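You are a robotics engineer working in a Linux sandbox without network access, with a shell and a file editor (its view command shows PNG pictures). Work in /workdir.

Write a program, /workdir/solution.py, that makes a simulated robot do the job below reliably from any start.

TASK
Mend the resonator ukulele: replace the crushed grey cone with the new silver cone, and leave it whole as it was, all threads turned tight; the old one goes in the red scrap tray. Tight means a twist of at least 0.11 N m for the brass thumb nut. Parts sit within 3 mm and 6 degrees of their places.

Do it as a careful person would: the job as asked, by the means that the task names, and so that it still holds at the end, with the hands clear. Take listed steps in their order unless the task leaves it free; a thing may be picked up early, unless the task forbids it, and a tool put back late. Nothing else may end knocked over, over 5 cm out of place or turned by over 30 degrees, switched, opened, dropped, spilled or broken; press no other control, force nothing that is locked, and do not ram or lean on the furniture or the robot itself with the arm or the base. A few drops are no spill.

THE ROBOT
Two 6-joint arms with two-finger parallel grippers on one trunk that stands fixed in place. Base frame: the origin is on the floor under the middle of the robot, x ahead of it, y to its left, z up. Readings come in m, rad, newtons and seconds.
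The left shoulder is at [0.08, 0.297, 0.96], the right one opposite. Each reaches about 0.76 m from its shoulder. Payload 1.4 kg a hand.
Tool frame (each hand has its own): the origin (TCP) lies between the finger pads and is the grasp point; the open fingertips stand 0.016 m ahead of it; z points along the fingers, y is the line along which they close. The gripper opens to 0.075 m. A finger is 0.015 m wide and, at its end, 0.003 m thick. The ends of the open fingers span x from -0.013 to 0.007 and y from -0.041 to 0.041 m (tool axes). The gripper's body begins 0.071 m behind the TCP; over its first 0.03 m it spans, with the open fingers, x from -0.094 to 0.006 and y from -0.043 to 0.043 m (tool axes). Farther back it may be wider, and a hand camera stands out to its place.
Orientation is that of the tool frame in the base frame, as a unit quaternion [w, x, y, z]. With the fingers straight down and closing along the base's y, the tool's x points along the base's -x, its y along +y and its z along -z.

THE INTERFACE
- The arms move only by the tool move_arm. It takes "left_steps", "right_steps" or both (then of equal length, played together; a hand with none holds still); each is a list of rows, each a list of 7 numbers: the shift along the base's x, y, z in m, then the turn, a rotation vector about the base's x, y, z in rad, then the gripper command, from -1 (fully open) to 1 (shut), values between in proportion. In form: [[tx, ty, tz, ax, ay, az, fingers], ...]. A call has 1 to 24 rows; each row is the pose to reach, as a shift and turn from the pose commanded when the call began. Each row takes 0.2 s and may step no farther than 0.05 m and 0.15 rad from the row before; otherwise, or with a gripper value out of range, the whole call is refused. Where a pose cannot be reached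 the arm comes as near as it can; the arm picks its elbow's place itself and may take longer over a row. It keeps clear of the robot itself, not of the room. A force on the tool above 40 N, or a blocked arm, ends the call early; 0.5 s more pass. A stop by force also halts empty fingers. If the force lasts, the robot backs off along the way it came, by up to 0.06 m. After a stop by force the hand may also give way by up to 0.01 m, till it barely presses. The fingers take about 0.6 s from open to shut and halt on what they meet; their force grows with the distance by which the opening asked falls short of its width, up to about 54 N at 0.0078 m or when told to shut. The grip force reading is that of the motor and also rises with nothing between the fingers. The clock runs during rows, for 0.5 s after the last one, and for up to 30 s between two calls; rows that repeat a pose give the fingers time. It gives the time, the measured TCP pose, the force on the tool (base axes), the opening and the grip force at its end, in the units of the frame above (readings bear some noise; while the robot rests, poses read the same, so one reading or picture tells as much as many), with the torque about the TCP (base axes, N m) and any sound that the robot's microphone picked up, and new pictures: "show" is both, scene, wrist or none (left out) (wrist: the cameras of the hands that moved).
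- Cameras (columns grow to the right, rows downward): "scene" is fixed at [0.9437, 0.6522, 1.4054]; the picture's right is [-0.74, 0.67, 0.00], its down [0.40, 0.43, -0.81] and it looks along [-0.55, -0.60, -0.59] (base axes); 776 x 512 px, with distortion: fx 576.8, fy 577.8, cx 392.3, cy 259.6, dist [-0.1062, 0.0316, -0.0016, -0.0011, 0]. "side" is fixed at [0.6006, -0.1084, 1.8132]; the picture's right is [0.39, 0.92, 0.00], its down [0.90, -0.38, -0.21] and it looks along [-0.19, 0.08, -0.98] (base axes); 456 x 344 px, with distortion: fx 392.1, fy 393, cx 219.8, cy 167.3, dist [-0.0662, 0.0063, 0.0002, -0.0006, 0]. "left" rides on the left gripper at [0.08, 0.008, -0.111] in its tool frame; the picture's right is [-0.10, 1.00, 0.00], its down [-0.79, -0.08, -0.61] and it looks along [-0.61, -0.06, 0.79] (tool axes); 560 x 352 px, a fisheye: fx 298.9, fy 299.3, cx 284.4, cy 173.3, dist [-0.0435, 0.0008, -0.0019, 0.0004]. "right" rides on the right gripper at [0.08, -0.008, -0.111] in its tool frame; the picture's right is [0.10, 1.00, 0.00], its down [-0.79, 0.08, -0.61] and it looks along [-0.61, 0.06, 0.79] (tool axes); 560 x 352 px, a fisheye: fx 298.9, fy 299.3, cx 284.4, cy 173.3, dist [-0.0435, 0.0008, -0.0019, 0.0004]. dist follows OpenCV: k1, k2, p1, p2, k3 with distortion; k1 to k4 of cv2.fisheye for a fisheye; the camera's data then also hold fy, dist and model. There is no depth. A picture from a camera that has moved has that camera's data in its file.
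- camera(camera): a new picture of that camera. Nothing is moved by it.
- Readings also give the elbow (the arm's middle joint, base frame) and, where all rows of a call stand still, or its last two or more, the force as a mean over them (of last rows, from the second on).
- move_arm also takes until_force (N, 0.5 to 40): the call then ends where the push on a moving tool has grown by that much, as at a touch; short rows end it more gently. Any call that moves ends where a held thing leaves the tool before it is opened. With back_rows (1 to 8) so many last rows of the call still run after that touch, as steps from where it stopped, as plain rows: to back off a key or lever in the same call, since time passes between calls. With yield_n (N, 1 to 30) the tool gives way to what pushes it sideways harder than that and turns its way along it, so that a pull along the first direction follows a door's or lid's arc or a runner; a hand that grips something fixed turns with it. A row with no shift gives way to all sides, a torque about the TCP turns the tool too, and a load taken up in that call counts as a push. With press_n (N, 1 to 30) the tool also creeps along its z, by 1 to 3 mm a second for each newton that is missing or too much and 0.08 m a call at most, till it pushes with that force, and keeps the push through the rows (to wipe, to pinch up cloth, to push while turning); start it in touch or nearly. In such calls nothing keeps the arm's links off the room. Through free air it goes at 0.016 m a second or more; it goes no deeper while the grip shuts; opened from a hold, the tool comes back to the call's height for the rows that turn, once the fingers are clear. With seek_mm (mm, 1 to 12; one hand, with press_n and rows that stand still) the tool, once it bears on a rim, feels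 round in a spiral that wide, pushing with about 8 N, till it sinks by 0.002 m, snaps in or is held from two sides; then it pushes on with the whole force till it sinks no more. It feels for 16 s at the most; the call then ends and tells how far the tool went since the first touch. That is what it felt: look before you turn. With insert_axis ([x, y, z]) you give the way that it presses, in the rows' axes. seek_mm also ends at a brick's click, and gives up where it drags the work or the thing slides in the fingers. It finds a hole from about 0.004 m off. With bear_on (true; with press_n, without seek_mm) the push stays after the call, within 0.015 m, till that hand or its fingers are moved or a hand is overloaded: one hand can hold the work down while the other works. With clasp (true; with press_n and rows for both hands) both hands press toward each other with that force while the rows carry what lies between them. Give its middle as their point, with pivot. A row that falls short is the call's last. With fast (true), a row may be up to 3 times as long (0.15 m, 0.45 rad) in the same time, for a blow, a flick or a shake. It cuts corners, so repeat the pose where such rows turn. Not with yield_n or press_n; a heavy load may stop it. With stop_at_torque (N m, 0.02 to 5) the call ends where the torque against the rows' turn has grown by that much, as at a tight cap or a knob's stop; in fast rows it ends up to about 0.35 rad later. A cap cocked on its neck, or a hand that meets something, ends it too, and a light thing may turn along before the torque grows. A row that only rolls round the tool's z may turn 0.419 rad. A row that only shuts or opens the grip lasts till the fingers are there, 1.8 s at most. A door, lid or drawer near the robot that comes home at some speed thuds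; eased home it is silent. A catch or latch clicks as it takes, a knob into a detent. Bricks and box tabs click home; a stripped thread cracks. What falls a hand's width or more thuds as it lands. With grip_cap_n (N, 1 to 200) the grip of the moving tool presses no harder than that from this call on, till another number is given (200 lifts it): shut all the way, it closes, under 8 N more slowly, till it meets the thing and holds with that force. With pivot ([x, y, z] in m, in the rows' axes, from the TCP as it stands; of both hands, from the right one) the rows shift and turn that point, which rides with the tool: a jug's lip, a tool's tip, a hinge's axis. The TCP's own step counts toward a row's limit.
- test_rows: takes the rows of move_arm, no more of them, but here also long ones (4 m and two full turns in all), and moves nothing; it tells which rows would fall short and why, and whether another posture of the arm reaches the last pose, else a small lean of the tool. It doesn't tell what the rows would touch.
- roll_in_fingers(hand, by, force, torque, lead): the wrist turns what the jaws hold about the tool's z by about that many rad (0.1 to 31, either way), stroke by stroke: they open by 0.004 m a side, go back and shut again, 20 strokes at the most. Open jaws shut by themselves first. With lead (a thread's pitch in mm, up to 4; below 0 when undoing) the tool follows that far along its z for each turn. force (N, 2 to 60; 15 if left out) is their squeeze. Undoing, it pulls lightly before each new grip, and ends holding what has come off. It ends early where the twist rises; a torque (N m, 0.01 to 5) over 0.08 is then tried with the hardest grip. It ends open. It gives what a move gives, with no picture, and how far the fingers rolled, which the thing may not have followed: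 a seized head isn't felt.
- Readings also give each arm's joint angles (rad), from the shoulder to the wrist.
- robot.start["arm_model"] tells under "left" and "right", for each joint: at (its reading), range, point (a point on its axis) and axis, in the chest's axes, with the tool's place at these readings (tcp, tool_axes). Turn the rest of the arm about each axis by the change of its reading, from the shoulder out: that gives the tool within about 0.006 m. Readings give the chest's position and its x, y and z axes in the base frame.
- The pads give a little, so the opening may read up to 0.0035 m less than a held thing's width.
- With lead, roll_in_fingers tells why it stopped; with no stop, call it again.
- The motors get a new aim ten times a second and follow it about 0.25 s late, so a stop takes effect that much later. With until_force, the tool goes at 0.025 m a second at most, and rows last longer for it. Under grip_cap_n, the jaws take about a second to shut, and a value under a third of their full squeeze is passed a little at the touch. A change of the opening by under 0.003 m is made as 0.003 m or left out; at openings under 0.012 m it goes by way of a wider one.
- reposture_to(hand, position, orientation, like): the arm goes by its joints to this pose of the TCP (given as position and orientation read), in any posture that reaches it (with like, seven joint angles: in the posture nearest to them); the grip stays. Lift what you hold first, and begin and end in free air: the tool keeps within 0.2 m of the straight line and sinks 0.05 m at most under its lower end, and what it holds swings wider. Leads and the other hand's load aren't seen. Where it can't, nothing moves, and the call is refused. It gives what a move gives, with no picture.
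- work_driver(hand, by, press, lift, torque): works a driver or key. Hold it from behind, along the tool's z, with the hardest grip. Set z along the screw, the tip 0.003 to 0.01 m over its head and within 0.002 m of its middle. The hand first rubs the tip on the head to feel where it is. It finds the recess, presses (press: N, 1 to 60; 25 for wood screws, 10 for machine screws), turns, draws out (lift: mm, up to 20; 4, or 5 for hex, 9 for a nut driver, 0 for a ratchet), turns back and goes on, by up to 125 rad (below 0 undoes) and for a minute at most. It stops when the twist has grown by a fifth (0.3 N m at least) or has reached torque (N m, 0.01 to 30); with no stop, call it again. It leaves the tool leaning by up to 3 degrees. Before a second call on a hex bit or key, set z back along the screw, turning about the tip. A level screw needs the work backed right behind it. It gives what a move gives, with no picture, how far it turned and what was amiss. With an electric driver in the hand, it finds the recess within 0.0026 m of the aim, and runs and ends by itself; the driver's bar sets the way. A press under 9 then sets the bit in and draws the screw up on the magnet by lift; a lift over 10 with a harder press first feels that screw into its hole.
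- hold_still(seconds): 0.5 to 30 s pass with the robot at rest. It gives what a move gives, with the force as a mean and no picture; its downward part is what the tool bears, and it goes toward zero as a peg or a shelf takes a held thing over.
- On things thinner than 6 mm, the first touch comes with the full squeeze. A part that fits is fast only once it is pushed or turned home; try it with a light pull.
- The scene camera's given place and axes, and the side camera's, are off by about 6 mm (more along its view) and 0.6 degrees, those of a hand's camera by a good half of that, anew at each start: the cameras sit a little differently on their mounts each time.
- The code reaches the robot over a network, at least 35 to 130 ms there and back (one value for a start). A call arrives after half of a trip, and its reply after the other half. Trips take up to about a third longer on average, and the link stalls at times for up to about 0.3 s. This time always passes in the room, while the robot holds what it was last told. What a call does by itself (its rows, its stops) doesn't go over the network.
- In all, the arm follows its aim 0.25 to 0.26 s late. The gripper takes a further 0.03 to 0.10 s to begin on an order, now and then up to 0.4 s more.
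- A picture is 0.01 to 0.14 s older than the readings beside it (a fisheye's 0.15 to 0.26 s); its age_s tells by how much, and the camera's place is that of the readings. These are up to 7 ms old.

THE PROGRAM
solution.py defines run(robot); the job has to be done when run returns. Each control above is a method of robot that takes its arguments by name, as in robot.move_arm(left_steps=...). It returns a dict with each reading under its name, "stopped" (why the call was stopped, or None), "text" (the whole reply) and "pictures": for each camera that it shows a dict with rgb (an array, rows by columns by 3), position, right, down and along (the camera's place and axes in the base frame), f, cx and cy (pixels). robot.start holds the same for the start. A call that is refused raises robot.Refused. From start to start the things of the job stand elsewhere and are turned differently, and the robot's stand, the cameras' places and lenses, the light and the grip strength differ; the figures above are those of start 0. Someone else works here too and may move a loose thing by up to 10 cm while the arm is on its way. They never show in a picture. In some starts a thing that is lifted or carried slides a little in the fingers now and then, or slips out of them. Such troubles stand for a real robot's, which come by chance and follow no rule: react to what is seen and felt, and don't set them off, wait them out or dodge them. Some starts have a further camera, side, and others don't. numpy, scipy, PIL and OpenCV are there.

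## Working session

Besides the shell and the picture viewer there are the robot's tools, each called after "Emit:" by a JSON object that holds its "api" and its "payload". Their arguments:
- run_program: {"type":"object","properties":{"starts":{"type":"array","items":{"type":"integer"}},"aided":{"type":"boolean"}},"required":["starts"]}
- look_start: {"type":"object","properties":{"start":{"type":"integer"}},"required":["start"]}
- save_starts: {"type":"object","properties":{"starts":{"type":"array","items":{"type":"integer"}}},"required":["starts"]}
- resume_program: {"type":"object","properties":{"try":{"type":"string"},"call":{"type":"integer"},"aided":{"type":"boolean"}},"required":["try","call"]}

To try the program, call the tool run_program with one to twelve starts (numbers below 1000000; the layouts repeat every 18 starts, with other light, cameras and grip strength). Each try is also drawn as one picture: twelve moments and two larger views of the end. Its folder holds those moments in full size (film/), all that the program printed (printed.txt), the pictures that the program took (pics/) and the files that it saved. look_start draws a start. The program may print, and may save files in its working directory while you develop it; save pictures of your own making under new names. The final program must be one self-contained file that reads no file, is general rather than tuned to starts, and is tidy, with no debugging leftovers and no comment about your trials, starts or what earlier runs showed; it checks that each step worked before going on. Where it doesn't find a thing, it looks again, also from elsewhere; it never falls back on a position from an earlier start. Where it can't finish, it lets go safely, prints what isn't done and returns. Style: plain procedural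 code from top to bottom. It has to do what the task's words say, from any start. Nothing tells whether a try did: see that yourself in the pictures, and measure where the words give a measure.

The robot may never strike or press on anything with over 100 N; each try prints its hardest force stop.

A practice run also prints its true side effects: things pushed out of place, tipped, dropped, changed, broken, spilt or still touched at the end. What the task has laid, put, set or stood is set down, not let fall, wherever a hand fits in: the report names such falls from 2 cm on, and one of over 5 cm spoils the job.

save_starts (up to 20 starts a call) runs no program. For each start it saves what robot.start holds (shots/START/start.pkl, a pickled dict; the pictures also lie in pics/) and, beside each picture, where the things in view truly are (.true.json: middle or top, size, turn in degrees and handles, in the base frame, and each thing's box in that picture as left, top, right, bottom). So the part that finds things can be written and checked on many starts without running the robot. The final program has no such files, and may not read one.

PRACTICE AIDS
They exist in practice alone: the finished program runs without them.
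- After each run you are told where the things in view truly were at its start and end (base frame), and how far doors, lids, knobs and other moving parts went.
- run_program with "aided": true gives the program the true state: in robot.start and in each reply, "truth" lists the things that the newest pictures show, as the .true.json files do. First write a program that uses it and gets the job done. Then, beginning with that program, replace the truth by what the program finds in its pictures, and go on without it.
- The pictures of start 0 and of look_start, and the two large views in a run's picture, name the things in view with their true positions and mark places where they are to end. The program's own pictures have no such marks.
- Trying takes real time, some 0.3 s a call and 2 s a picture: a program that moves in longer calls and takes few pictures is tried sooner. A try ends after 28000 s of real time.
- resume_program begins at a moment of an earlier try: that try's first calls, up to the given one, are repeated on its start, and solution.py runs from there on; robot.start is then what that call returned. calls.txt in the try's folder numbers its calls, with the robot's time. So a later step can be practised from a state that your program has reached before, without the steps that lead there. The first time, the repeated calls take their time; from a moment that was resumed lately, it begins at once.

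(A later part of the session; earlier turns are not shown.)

```bash
cd /workdir; cat > summ.py <<'E'
import pickle, json, numpy as np, cv2, glob
for i in range(18):
    s=pickle.load(open(f'shots/{i}/start.pkl','rb'))
    allt={}
    for f in sorted(glob.glob(f'shots/{i}/pics/*.true.json')):
        t=json.load(open(f))
        for th in t['things']:
            allt[(th['name'],str(th.get('centre',th.get('top'))))]=th
    print(i, list(s['pictures']), s['pictures']['scene']['position'], s['left_position'], s['right_position'])
    for th in allt.values():
        if th['name'] in('scrap','round wooden bridge','crushed grey cone'): continue
        if 'size' not in th: print('    ',th); continue
        print('    ', th['name'][:16], th.get('centre',th.get('top')), th['size'], th['yaw'])
for cam in ['scene','left']:
  for g in range(2):
    ims=[cv2.imread(f'shots/{i}/pics/000_{cam}.png') for i in range(g*9,g*9+9)]
    ims=[cv2.resize(m,(660,435),interpolation=cv2.INTER_AREA) for m in ims]
    for k,m in enumerate(ims): cv2.putText(m,str(g*9+k),(5,25),0,1,(0,255,255),2)
    cv2.imwrite(f'v/{cam}{g}.png',np.vstack([np.hstack(ims[r*3:r*3+3]) for r in range(3)]))
E
python3 summ.py
```

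```text
0 ['scene', 'right', 'left', 'side'] [0.9437 0.6522 1.4054] [0.2945, 0.2625, 1.0166] [0.2736, -0.0243, 0.976]
     teal resonator u [0.509, 0.166, 0.774] [0.274, 0.2, 0.068] -92.0
     new silver cone [0.528, 0.403, 0.758] [0.151, 0.151, 0.037] -91.0
     silver cover pla [0.51, 0.203, 0.813] [0.189, 0.189, 0.03] -92.0
     brass thumb nut [0.513, 0.288, 0.805] [0.016, 0.016, 0.009] -92.0
     brass thumb nut [0.573, 0.146, 0.805] [0.016, 0.016, 0.009] -92.0
     brass thumb nut [0.443, 0.151, 0.805] [0.016, 0.016, 0.009] -92.0
     red scrap tray [0.479, -0.241, 0.754] [0.195, 0.195, 0.028] -90.0
1 ['scene', 'right', 'left', 'side'] [ 1.0986 -0.1253  1.437 ] [0.3152, 0.3281, 0.9759] [0.2748, 0.0038, 0.9765]
     teal resonator u [0.485, 0.203, 0.774] [0.274, 0.2, 0.068] -64.0
     new silver cone [0.229, 0.313, 0.759] [0.151, 0.151, 0.037] -42.0
     silver cover pla [0.468, 0.236, 0.813] [0.189, 0.189, 0.03] -64.0
     brass thumb nut [0.431, 0.313, 0.805] [0.016, 0.016, 0.009] -64.0
     brass thumb nut [0.55, 0.216, 0.805] [0.016, 0.016, 0.009] -64.0
     brass thumb nut [0.433, 0.159, 0.805] [0.016, 0.016, 0.009] -64.0
     {'name': 'polishing cloth', 'centre': [0.293, 0.477, 0.76], 'corners': [[0.203, 0.375, 0.741], [0.369, 0.512, 0.771], [0.324, 0.568, 0.753], [0.182, 0.414, 0.741]], 'top_z': 0.795, 'own_corners': [[0.328, 0.454, 0.741], [0.331, 0.543, 0.741], [0.35, 0.45, 0.765], [0.182, 0.414, 0.741]], 'lies_open': 0.22, 'box': [12, 125, 57, 197]}
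     wax tin [0.458, 0.589, 0.76] [0.05, 0.05, 0.03] -45.0
     white spray cap [0.398, 0.649, 0.759] [0.028, 0.028, 0.029] -45.0
     red scrap tray [0.603, -0.118, 0.754] [0.195, 0.195, 0.028] -41.0
     lemon oil [0.521, 0.645, 0.778] [0.026, 0.026, 0.066] -45.0
     black tone knob [0.117, 0.643, 0.756] [0.025, 0.025, 0.015] -45.0
     knurled cap nut [0.163, 0.686, 0.754] [0.016, 0.016, 0.012] -45.0
2 ['scene', 'right', 'left', 'side'] [0.8167 0.1589 1.6074] [0.2996, 0.1479, 0.9762] [0.2649, -0.0699, 0.9758]
     teal resonator u [0.372, 0.068, 0.774] [0.274, 0.2, 0.068] -92.0
     new silver cone [0.311, 0.325, 0.758] [0.151, 0.151, 0.037] -91.0
     silver cover pla [0.374, 0.106, 0.813] [0.189, 0.189, 0.03] -92.0
     brass thumb nut [0.377, 0.19, 0.805] [0.016, 0.016, 0.009] -92.0
     brass thumb nut [0.436, 0.048, 0.805] [0.016, 0.016, 0.009] -92.0
     brass thumb nut [0.306, 0.054, 0.805] [0.016, 0.016, 0.009] -92.0
     red scrap tray [0.323, -0.22, 0.754] [0.195, 0.195, 0.028] -94.0
     brass baseplate [0.5, -0.202, 0.747] [0.129, 0.057, 0.014] -90.0
     wound coil [0.585, -0.193, 0.746] [0.088, 0.024, 0.013] -90.0
     {'name': 'polishing cloth', 'centre': [0.544, 0.43, 0.76], 'corners': [[0.409, 0.422, 0.741], [0.623, 0.401, 0.771], [0.631, 0.473, 0.753], [0.422, 0.464, 0.741]], 'top_z': 0.795, 'own_corners': [[0.553, 0.39, 0.741], [0.618, 0.45, 0.741], [0.566, 0.371, 0.765], [0.422, 0.464, 0.741]], 'lies_open': 0.22, 'box': [345, 64, 429, 115]}
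3 ['scene', 'right', 'left', 'side'] [ 0.8265 -0.3527  1.5807] [0.3403, 0.2022, 0.9761] [0.2703, -0.0463, 0.9759]
     teal resonator u [0.456, 0.108, 0.774] [0.274, 0.2, 0.068] -81.0
     new silver cone [0.311, 0.375, 0.758] [0.151, 0.151, 0.037] -96.0
     silver cover pla [0.45, 0.145, 0.813] [0.189, 0.189, 0.03] -81.0
     brass thumb nut [0.437, 0.229, 0.805] [0.016, 0.016, 0.009] -81.0
     brass thumb nut [0.523, 0.101, 0.805] [0.016, 0.016, 0.009] -81.0
     brass thumb nut [0.394, 0.082, 0.805] [0.016, 0.016, 0.009] -81.0
     red scrap tray [0.32, -0.267, 0.754] [0.195, 0.195, 0.028] -82.0
     brass baseplate [0.5, -0.202, 0.747] [0.129, 0.057, 0.014] -90.0
     {'name': 'polishing cloth', 'centre': [0.544, 0.43, 0.76], 'corners': [[0.409, 0.422, 0.741], [0.623, 0.401, 0.771], [0.631, 0.473, 0.753], [0.422, 0.464, 0.741]], 'top_z': 0.795, 'own_corners': [[0.553, 0.39, 0.741], [0.618, 0.45, 0.741], [0.565, 0.371, 0.765], [0.422, 0.464, 0.741]], 'lies_open': 0.22, 'box': [253, 279, 307, 352]}
     wound coil [0.585, -0.192, 0.746] [0.088, 0.024, 0.013] -90.0
4 ['scene', 'right', 'left', 'side'] [0.7087 0.7428 1.4029] [0.281, 0.1827, 1.0056] [0.264, -0.0742, 0.9757]
     teal resonator u [0.451, 0.112, 0.774] [0.274, 0.2, 0.068] -98.0
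     new silver cone [0.49, 0.363, 0.759] [0.151, 0.151, 0.037] -90.0
     silver cover pla [0.456, 0.149, 0.813] [0.189, 0.189, 0.03] -98.0
     brass thumb nut [0.468, 0.234, 0.805] [0.016, 0.016, 0.009] -98.0
     brass thumb nut [0.513, 0.086, 0.805] [0.016, 0.016, 0.009] -98.0
     brass thumb nut [0.384, 0.104, 0.805] [0.016, 0.016, 0.009] -98.0
     red scrap tray [0.424, -0.226, 0.754] [0.195, 0.195, 0.028] -80.0
     brass baseplate [0.6, -0.202, 0.747] [0.129, 0.057, 0.014] -90.0
5 ['scene', 'right', 'left', 'side'] [0.9146 0.1515 1.6789] [0.3544, 0.2593, 0.9762] [0.2705, -0.0455, 0.9762]
     teal resonator u [0.48, 0.099, 0.774] [0.274, 0.2, 0.068] -120.0
     new silver cone [0.49, 0.363, 0.759] [0.151, 0.151, 0.037] -90.0
     silver cover pla [0.499, 0.131, 0.813] [0.189, 0.189, 0.03] -120.0
     brass thumb nut [0.541, 0.205, 0.805] [0.016, 0.016, 0.009] -120.0
     brass thumb nut [0.527, 0.051, 0.805] [0.016, 0.016, 0.009] -120.0
     brass thumb nut [0.415, 0.117, 0.805] [0.016, 0.016, 0.009] -120.0
     red scrap tray [0.44, -0.285, 0.754] [0.195, 0.195, 0.028] -87.0
     {'name': 'polishing cloth', 'centre': [0.644, 0.43, 0.76], 'corners': [[0.509, 0.422, 0.741], [0.723, 0.401, 0.771], [0.731, 0.473, 0.753], [0.522, 0.464, 0.741]], 'top_z': 0.795, 'own_corners': [[0.653, 0.39, 0.741], [0.718, 0.45, 0.741], [0.666, 0.371, 0.765], [0.522, 0.464, 0.741]], 'lies_open': 0.22, 'box': [54, -10, 97, 30]}
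     brass baseplate [0.6, -0.202, 0.747] [0.129, 0.057, 0.014] -90.0
6 ['scene', 'right', 'left', 'side'] [0.4708 0.091  1.821 ] [0.3586, 0.2521, 0.9763] [0.3134, -0.1147, 0.9766]
     teal resonator u [0.422, 0.066, 0.774] [0.274, 0.2, 0.068] -60.0
     new silver cone [0.267, 0.285, 0.759] [0.151, 0.151, 0.037] -45.0
     silver cover pla [0.403, 0.098, 0.813] [0.189, 0.189, 0.03] -60.0
     brass thumb nut [0.36, 0.172, 0.805] [0.016, 0.016, 0.009] -60.0
     brass thumb nut [0.487, 0.084, 0.805] [0.016, 0.016, 0.009] -60.0
     brass thumb nut [0.375, 0.018, 0.805] [0.016, 0.016, 0.009] -60.0
     {'name': 'polishing cloth', 'centre': [0.329, 0.441, 0.76], 'corners': [[0.238, 0.34, 0.741], [0.404, 0.477, 0.771], [0.359, 0.533, 0.753], [0.218, 0.379, 0.741]], 'top_z': 0.795, 'own_corners': [[0.363, 0.419, 0.741], [0.367, 0.508, 0.741], [0.385, 0.414, 0.765], [0.218, 0.379, 0.741]], 'lies_open': 0.22, 'box': [166, 103, 232, 135]}
     red scrap tray [0.629, -0.155, 0.754] [0.195, 0.195, 0.028] -58.0
     wax tin [0.493, 0.553, 0.76] [0.05, 0.05, 0.03] -45.0
     white spray cap [0.433, 0.613, 0.759] [0.028, 0.028, 0.029] -45.0
7 ['scene', 'right', 'left', 'side'] [ 0.8808 -0.3426  1.5919] [0.2924, 0.1604, 1.0033] [0.2694, -0.042, 0.9766]
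     teal resonator u [0.556, 0.111, 0.774] [0.274, 0.2, 0.068] -89.0
     new silver cone [0.463, 0.346, 0.758] [0.151, 0.151, 0.037] -93.0
     silver cover pla [0.556, 0.149, 0.813] [0.189, 0.189, 0.03] -89.0
     brass thumb nut [0.555, 0.234, 0.805] [0.016, 0.016, 0.009] -89.0
     brass thumb nut [0.621, 0.095, 0.805] [0.016, 0.016, 0.009] -89.0
     brass thumb nut [0.491, 0.094, 0.805] [0.016, 0.016, 0.009] -89.0
     red scrap tray [0.416, -0.256, 0.754] [0.195, 0.195, 0.028] -97.0
     brass baseplate [0.6, -0.202, 0.747] [0.129, 0.057, 0.014] -90.0
8 ['scene', 'right', 'left', 'side'] [0.8264 0.4566 1.6086] [0.3299, 0.217, 0.9759] [0.2721, -0.0336, 0.976]
     teal resonator u [0.455, 0.149, 0.774] [0.274, 0.2, 0.068] -126.0
     new silver cone [0.34, 0.413, 0.759] [0.151, 0.151, 0.037] -90.0
     silver cover pla [0.477, 0.179, 0.813] [0.189, 0.189, 0.03] -126.0
     brass thumb nut [0.526, 0.248, 0.805] [0.016, 0.016, 0.009] -126.0
     brass thumb nut [0.497, 0.097, 0.805] [0.016, 0.016, 0.009] -126.0
     brass thumb nut [0.392, 0.173, 0.805] [0.016, 0.016, 0.009] -126.0
     red scrap tray [0.278, -0.208, 0.754] [0.195, 0.195, 0.028] -78.0
     brass baseplate [0.45, -0.152, 0.747] [0.129, 0.057, 0.014] -90.0
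     wound coil [0.535, -0.142, 0.746] [0.088, 0.024, 0.013] -90.0
     {'name': 'polishing cloth', 'centre': [0.494, 0.48, 0.76], 'corners': [[0.359, 0.472, 0.741], [0.573, 0.451, 0.771], [0.581, 0.523, 0.753], [0.372, 0.514, 0.741]], 'top_z': 0.795, 'own_corners': [[0.503, 0.44, 0.741], [0.568, 0.5, 0.741], [0.515, 0.421, 0.765], [0.372, 0.514, 0.741]], 'lies_open': 0.22, 'box': [129, -17, 207, 8]}
     wound coil [0.593, -0.142, 0.746] [0.088, 0.024, 0.013] -90.0
9 ['scene', 'right', 'left', 'side'] [0.3597 0.8488 1.3547] [0.2748, 0.1893, 1.0279] [0.2663, -0.0591, 0.976]
     teal resonator u [0.482, 0.104, 0.774] [0.274, 0.2, 0.068] -54.0
     new silver cone [0.423, 0.374, 0.758] [0.151, 0.151, 0.037] -82.0
     silver cover pla [0.46, 0.134, 0.813] [0.189, 0.189, 0.03] -54.0
     brass thumb nut [0.41, 0.203, 0.805] [0.016, 0.016, 0.009] -54.0
     brass thumb nut [0.545, 0.129, 0.805] [0.016, 0.016, 0.009] -54.0
     brass thumb nut [0.44, 0.052, 0.805] [0.016, 0.016, 0.009] -54.0
     red scrap tray [0.423, -0.211, 0.754] [0.195, 0.195, 0.028] -90.0
     brass baseplate [0.6, -0.202, 0.747] [0.129, 0.057, 0.014] -90.0
10 ['scene', 'right', 'left', 'side'] [ 0.8628 -0.2698  1.5214] [0.3377, 0.2071, 0.9759] [0.2712, -0.0316, 0.9767]
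     teal resonator u [0.366, 0.102, 0.774] [0.274, 0.2, 0.068] -74.0
     new silver cone [0.325, 0.389, 0.758] [0.151, 0.151, 0.037] -98.0
     silver cover pla [0.356, 0.138, 0.813] [0.189, 0.189, 0.03] -74.0
     brass thumb nut [0.332, 0.22, 0.805] [0.016, 0.016, 0.009] -74.0
     brass thumb nut [0.434, 0.104, 0.805] [0.016, 0.016, 0.009] -74.0
     brass thumb nut [0.309, 0.067, 0.805] [0.016, 0.016, 0.009] -74.0
     red scrap tray [0.345, -0.202, 0.754] [0.195, 0.195, 0.028] -89.0
     {'name': 'polishing cloth', 'centre': [0.544, 0.43, 0.76], 'corners': [[0.409, 0.422, 0.741], [0.623, 0.401, 0.771], [0.631, 0.473, 0.753], [0.422, 0.464, 0.741]], 'top_z': 0.795, 'own_corners': [[0.553, 0.39, 0.741], [0.618, 0.45, 0.741], [0.565, 0.371, 0.765], [0.422, 0.464, 0.741]], 'lies_open': 0.22, 'box': [70, 75, 110, 121]}
     brass baseplate [0.5, -0.202, 0.747] [0.129, 0.057, 0.014] -90.0
     wound coil [0.585, -0.192, 0.746] [0.088, 0.024, 0.013] -90.0
11 ['scene', 'right', 'left', 'side'] [ 0.6172 -0.5478  1.4832] [0.3136, 0.2402, 0.9759] [0.2679, -0.057, 0.9763]
     teal resonator u [0.446, 0.107, 0.774] [0.274, 0.2, 0.068] -107.0
     new silver cone [0.39, 0.363, 0.759] [0.151, 0.151, 0.037] -90.0
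     silver cover pla [0.457, 0.143, 0.813] [0.189, 0.189, 0.03] -107.0
     brass thumb nut [0.482, 0.224, 0.805] [0.016, 0.016, 0.009] -107.0
     brass thumb nut [0.503, 0.072, 0.805] [0.016, 0.016, 0.009] -107.0
     brass thumb nut [0.379, 0.11, 0.805] [0.016, 0.016, 0.009] -107.0
     red scrap tray [0.345, -0.211, 0.754] [0.195, 0.195, 0.028] -90.0
     brass baseplate [0.5, -0.202, 0.747] [0.129, 0.057, 0.014] -90.0
     {'name': 'polishing cloth', 'centre': [0.544, 0.43, 0.76], 'corners': [[0.409, 0.422, 0.741], [0.623, 0.401, 0.771], [0.631, 0.473, 0.753], [0.422, 0.464, 0.741]], 'top_z': 0.795, 'own_corners': [[0.553, 0.39, 0.741], [0.618, 0.45, 0.741], [0.566, 0.371, 0.765], [0.422, 0.464, 0.741]], 'lies_open': 0.22, 'box': [133, 7, 172, 25]}
     wound coil [0.585, -0.193, 0.746] [0.088, 0.024, 0.013] -90.0
12 ['scene', 'right', 'left', 'side'] [ 0.4485 -0.0852  1.8002] [0.2782, 0.187, 1.0334] [0.2693, -0.0491, 0.9995]
     teal resonator u [0.451, 0.112, 0.774] [0.274, 0.2, 0.068] -55.0
     new silver cone [0.238, 0.243, 0.759] [0.151, 0.151, 0.037] -45.0
     silver cover pla [0.429, 0.143, 0.813] [0.189, 0.189, 0.03] -55.0
     brass thumb nut [0.38, 0.212, 0.805] [0.016, 0.016, 0.009] -55.0
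     brass thumb nut [0.514, 0.135, 0.805] [0.016, 0.016, 0.009] -55.0
     brass thumb nut [0.408, 0.06, 0.805] [0.016, 0.016, 0.009] -55.0
     {'name': 'polishing cloth', 'centre': [0.293, 0.406, 0.76], 'corners': [[0.203, 0.305, 0.741], [0.369, 0.441, 0.771], [0.324, 0.497, 0.753], [0.182, 0.344, 0.741]], 'top_z': 0.795, 'own_corners': [[0.328, 0.383, 0.741], [0.331, 0.473, 0.741], [0.35, 0.379, 0.765], [0.182, 0.344, 0.741]], 'lies_open': 0.22, 'box': [248, 281, 309, 352]}
     red scrap tray [0.593, -0.19, 0.754] [0.195, 0.195, 0.028] -60.0
13 ['scene', 'right', 'left', 'side'] [0.5704 0.7369 1.4281] [0.3008, 0.1446, 1.024] [0.2541, -0.0985, 1.023]
     teal resonator u [0.484, 0.053, 0.774] [0.274, 0.2, 0.068] -54.0
     new silver cone [0.324, 0.266, 0.758] [0.151, 0.151, 0.037] -46.0
     silver cover pla [0.462, 0.083, 0.813] [0.189, 0.189, 0.03] -54.0
     brass thumb nut [0.413, 0.152, 0.805] [0.016, 0.016, 0.009] -54.0
     brass thumb nut [0.547, 0.077, 0.805] [0.016, 0.016, 0.009] -54.0
     brass thumb nut [0.441, 0.001, 0.805] [0.016, 0.016, 0.009] -54.0
     {'name': 'polishing cloth', 'centre': [0.399, 0.441, 0.76], 'corners': [[0.309, 0.34, 0.741], [0.475, 0.477, 0.771], [0.43, 0.533, 0.753], [0.289, 0.379, 0.741]], 'top_z': 0.795, 'own_corners': [[0.434, 0.419, 0.741], [0.437, 0.508, 0.741], [0.456, 0.414, 0.765], [0.289, 0.379, 0.741]], 'lies_open': 0.22, 'box': [29, 66, 66, 134]}
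14 ['scene', 'right', 'left', 'side'] [0.9423 0.1411 1.6552] [0.3041, 0.2514, 0.9762] [0.2667, -0.064, 0.9762]
     teal resonator u [0.479, 0.128, 0.774] [0.274, 0.2, 0.068] -91.0
     new silver cone [0.49, 0.363, 0.759] [0.151, 0.151, 0.037] -90.0
     silver cover pla [0.48, 0.165, 0.813] [0.189, 0.189, 0.03] -91.0
     brass thumb nut [0.481, 0.25, 0.805] [0.016, 0.016, 0.009] -91.0
     brass thumb nut [0.544, 0.11, 0.805] [0.016, 0.016, 0.009] -91.0
     brass thumb nut [0.414, 0.112, 0.805] [0.016, 0.016, 0.009] -91.0
     red scrap tray [0.448, -0.288, 0.754] [0.195, 0.195, 0.028] -88.0
     brass baseplate [0.6, -0.202, 0.747] [0.129, 0.057, 0.014] -90.0
     {'name': 'polishing cloth', 'centre': [0.644, 0.43, 0.76], 'corners': [[0.509, 0.422, 0.741], [0.723, 0.401, 0.771], [0.731, 0.473, 0.753], [0.522, 0.464, 0.741]], 'top_z': 0.795, 'own_corners': [[0.653, 0.39, 0.741], [0.718, 0.45, 0.741], [0.666, 0.371, 0.765], [0.522, 0.464, 0.741]], 'lies_open': 0.22, 'box': [269, 29, 338, 60]}
15 ['scene', 'right', 'left', 'side'] [0.8568 0.4179 1.6047] [0.3626, 0.2336, 0.9762] [0.266, -0.0654, 1.0099]
     teal resonator u [0.445, 0.1, 0.774] [0.274, 0.2, 0.068] -63.0
     new silver cone [0.49, 0.363, 0.759] [0.151, 0.151, 0.037] -90.0
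     silver cover pla [0.428, 0.134, 0.813] [0.189, 0.189, 0.03] -63.0
     brass thumb nut [0.39, 0.209, 0.805] [0.016, 0.016, 0.009] -63.0
     brass thumb nut [0.511, 0.114, 0.805] [0.016, 0.016, 0.009] -63.0
     brass thumb nut [0.394, 0.055, 0.805] [0.016, 0.016, 0.009] -63.0
     red scrap tray [0.452, -0.235, 0.754] [0.195, 0.195, 0.028] -92.0
     {'name': 'polishing cloth', 'centre': [0.644, 0.43, 0.76], 'corners': [[0.509, 0.422, 0.741], [0.723, 0.401, 0.771], [0.731, 0.473, 0.753], [0.522, 0.464, 0.741]], 'top_z': 0.795, 'own_corners': [[0.653, 0.39, 0.741], [0.718, 0.45, 0.741], [0.666, 0.371, 0.765], [0.522, 0.464, 0.741]], 'lies_open': 0.22, 'box': [310, 29, 388, 66]}
16 ['scene', 'right', 'left', 'side'] [0.787  0.3949 1.6752] [0.2974, 0.1507, 0.9761] [0.3183, -0.1016, 0.9767]
     teal resonator u [0.527, 0.084, 0.774] [0.274, 0.2, 0.068] -99.0
     new silver cone [0.256, 0.408, 0.758] [0.151, 0.151, 0.037] -109.0
     silver cover pla [0.533, 0.121, 0.813] [0.189, 0.189, 0.03] -99.0
     brass thumb nut [0.546, 0.205, 0.805] [0.016, 0.016, 0.009] -99.0
     brass thumb nut [0.589, 0.057, 0.805] [0.016, 0.016, 0.009] -99.0
     brass thumb nut [0.46, 0.077, 0.805] [0.016, 0.016, 0.009] -99.0
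     red scrap tray [0.301, -0.193, 0.754] [0.195, 0.195, 0.028] -88.0
     brass baseplate [0.45, -0.152, 0.747] [0.129, 0.057, 0.014] -90.0
     wound coil [0.535, -0.143, 0.746] [0.088, 0.024, 0.013] -90.0
     wound coil [0.593, -0.143, 0.746] [0.088, 0.024, 0.013] -90.0
     cream pickup cov [0.67, -0.148, 0.752] [0.097, 0.057, 0.024] -90.0
     steel pole piece [0.434, -0.441, 0.759] [0.01, 0.01, 0.024] -90.0
     steel pole piece [0.47, -0.441, 0.759] [0.01, 0.01, 0.024] -90.0
17 ['scene', 'right', 'left', 'side'] [ 0.9075 -0.2401  1.5522] [0.3289, 0.2219, 1.0038] [0.2711, -0.0318, 0.9765]
     teal resonator u [0.406, 0.127, 0.774] [0.274, 0.2, 0.068] -19.0
     new silver cone [0.231, 0.32, 0.759] [0.151, 0.151, 0.037] -45.0
     silver cover pla [0.371, 0.139, 0.813] [0.189, 0.189, 0.03] -19.0
     brass thumb nut [0.291, 0.168, 0.805] [0.016, 0.016, 0.009] -19.0
     brass thumb nut [0.444, 0.182, 0.805] [0.016, 0.016, 0.009] -19.0
     brass thumb nut [0.401, 0.06, 0.805] [0.016, 0.016, 0.009] -19.0
     {'name': 'polishing cloth', 'centre': [0.293, 0.476, 0.76], 'corners': [[0.203, 0.375, 0.741], [0.369, 0.512, 0.771], [0.324, 0.568, 0.753], [0.182, 0.414, 0.741]], 'top_z': 0.795, 'own_corners': [[0.328, 0.454, 0.741], [0.331, 0.543, 0.741], [0.35, 0.45, 0.765], [0.182, 0.414, 0.741]], 'lies_open': 0.22, 'box': [31, 154, 69, 227]}
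     red scrap tray [0.578, -0.113, 0.754] [0.195, 0.195, 0.028] -41.0
```

View /workdir/v/scene0.png

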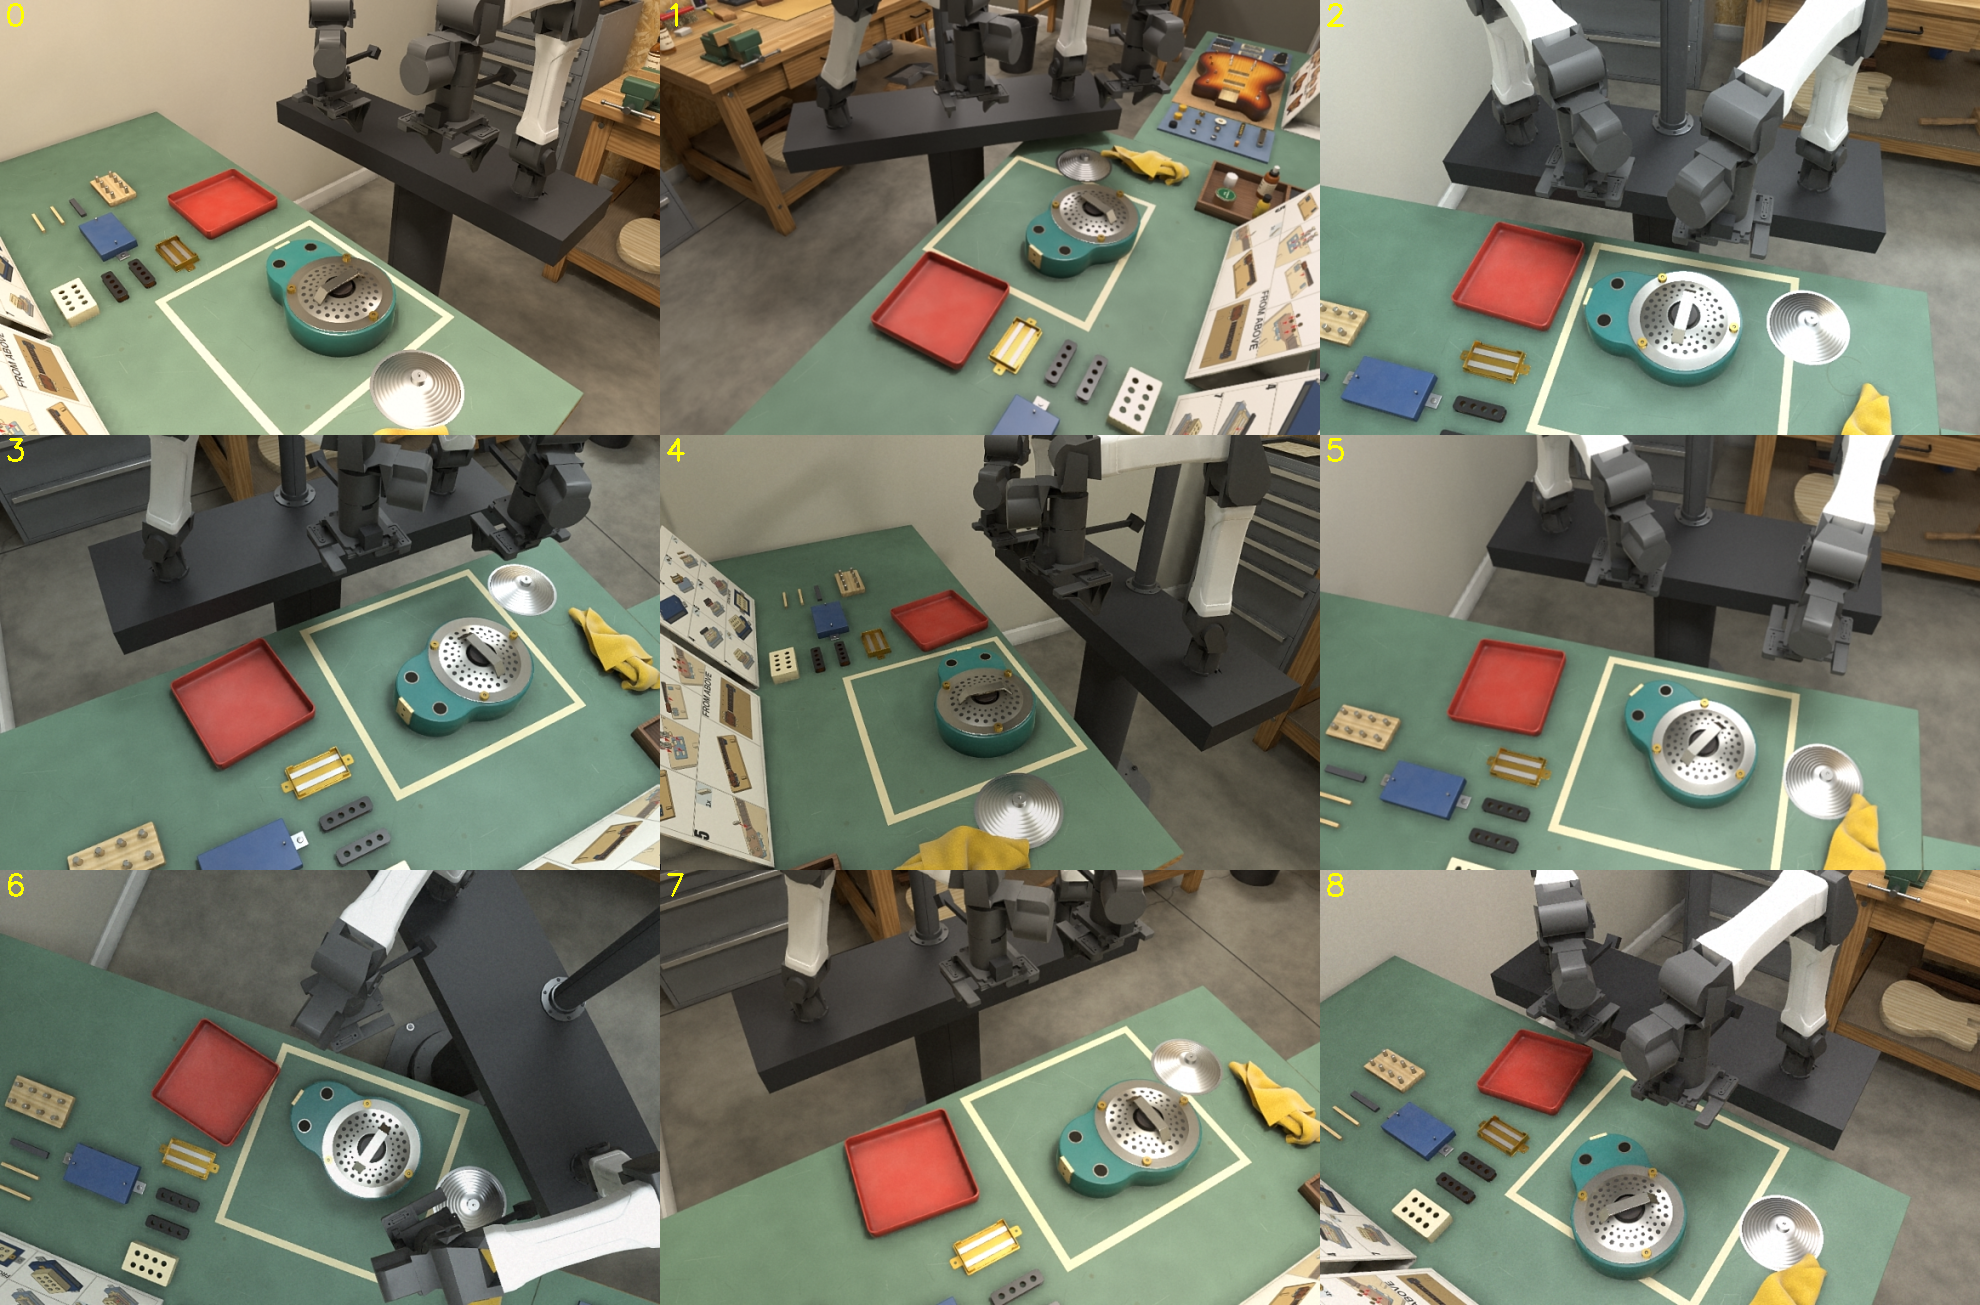

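View /workdir/v/scene1.png

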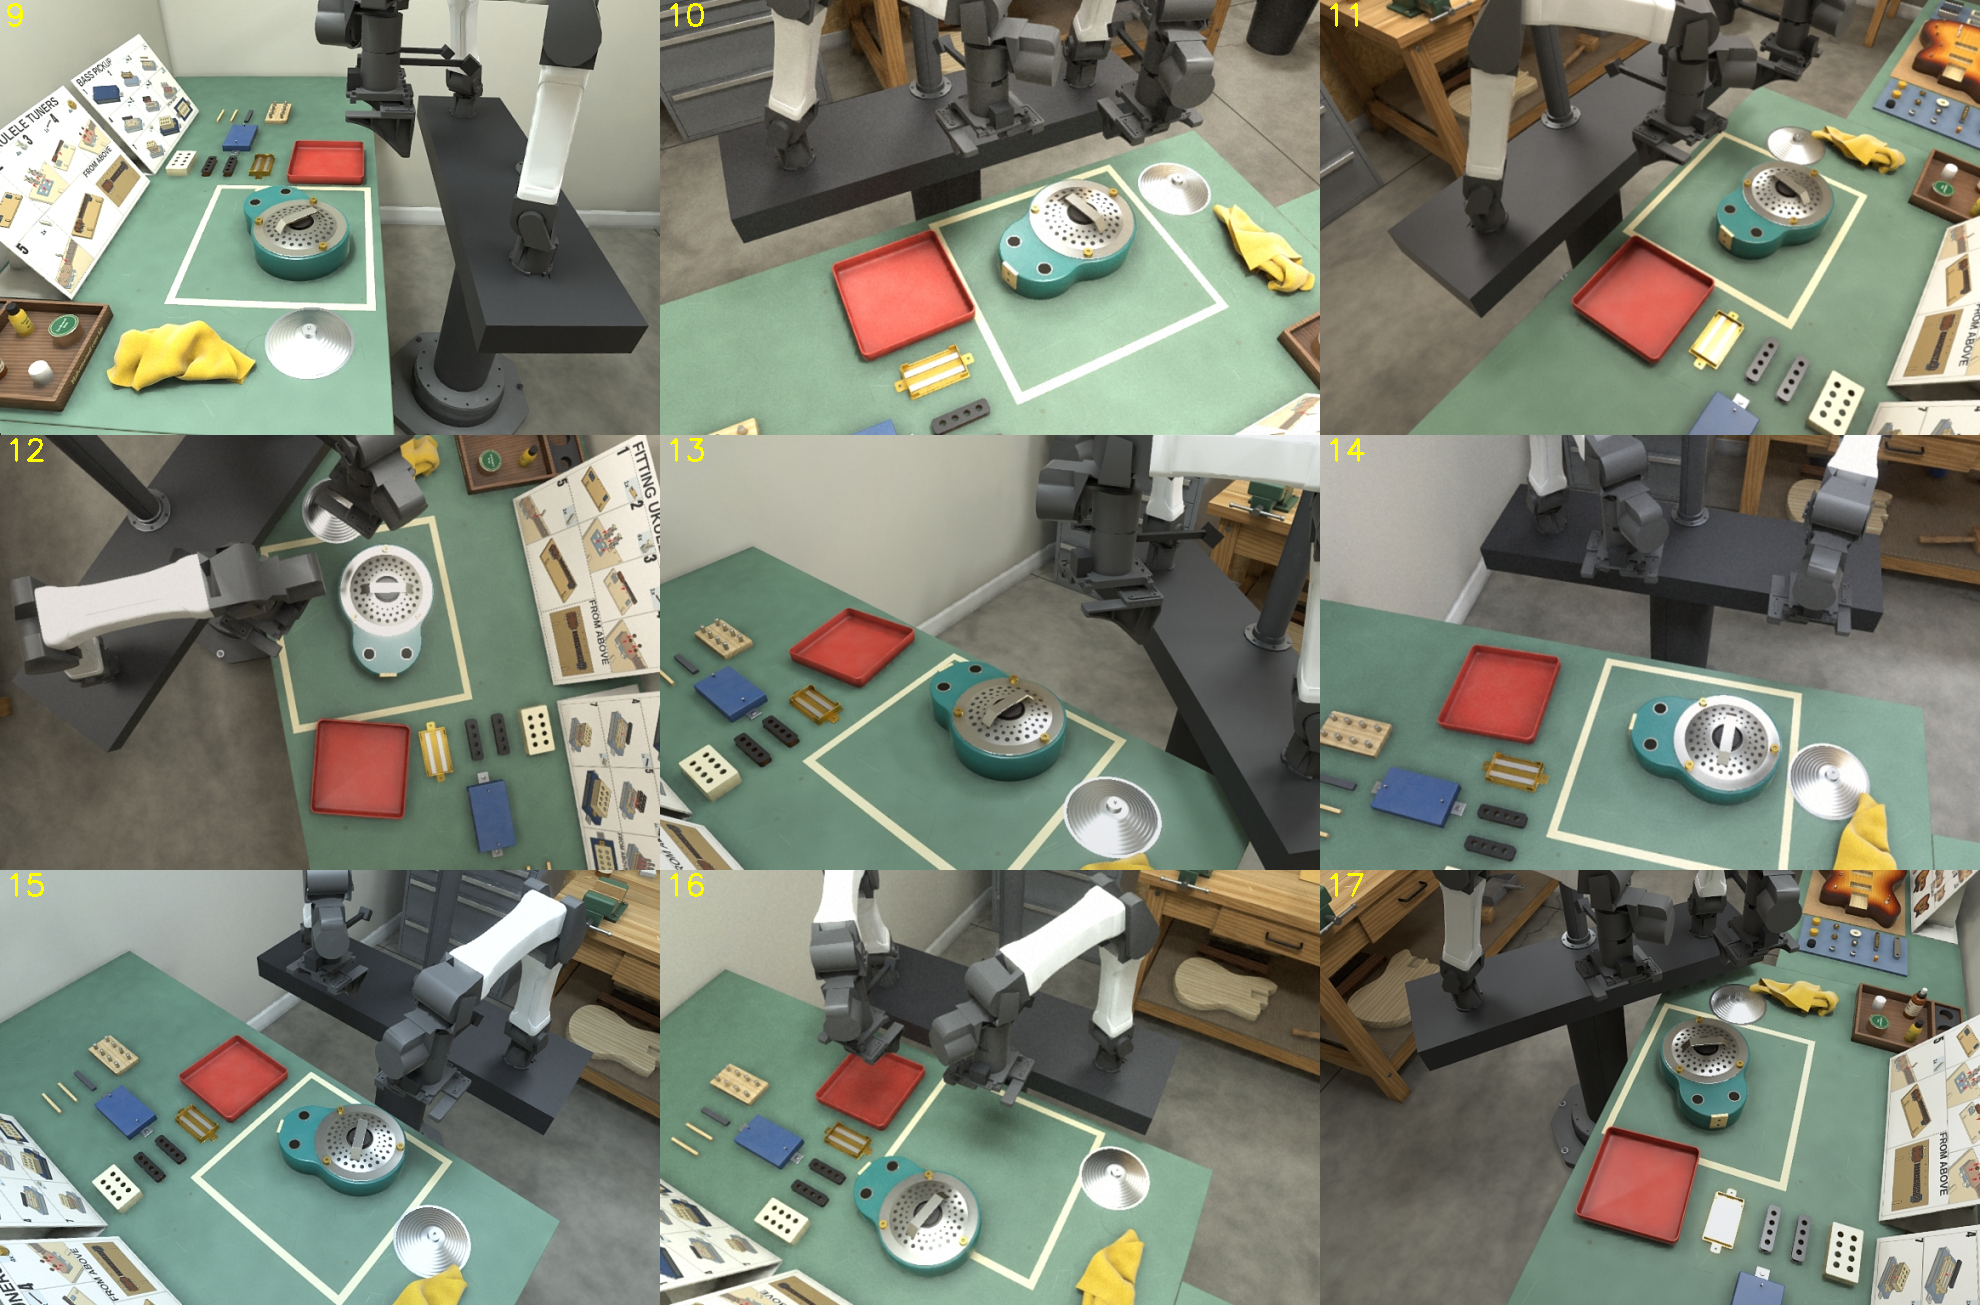

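```bash
cd /workdir; cat > crop.py <<'E'
import json, cv2, numpy as np
ims=[]
for i in [0,2,3,4,9,10,13,14,17]:
    t=json.load(open(f'shots/{i}/pics/000_scene.true.json'))
    m=cv2.imread(f'shots/{i}/pics/000_scene.png')
    for th in t['things']:
        if th['name'].startswith('silver cover'):
            b=th['box']; c=((b[0]+b[2])//2,(b[1]+b[3])//2)
            ims.append(cv2.resize(cv2.getRectSubPix(m,(150,130),c),None,fx=4,fy=4,interpolation=cv2.INTER_CUBIC))
cv2.imwrite('v/a.png',np.vstack([np.hstack(ims[r*3:r*3+3]) for r in range(3)]))
ims=[]
for i in [0,2,4,9,13,14]:
    t=json.load(open(f'shots/{i}/pics/000_scene.true.json'))
    m=cv2.imread(f'shots/{i}/pics/000_scene.png')
    for th in t['things']:
        if th['name'].startswith('new silver'):
            b=th['box']; c=((b[0]+b[2])//2,(b[1]+b[3])//2)
            ims.append(cv2.resize(cv2.getRectSubPix(m,(130,110),c),None,fx=4,fy=4,interpolation=cv2.INTER_CUBIC))
cv2.imwrite('v/b.png',np.vstack([np.hstack(ims[r*3:r*3+3]) for r in range(2)]))
E
python3 crop.py
```

```text
(no output)
```

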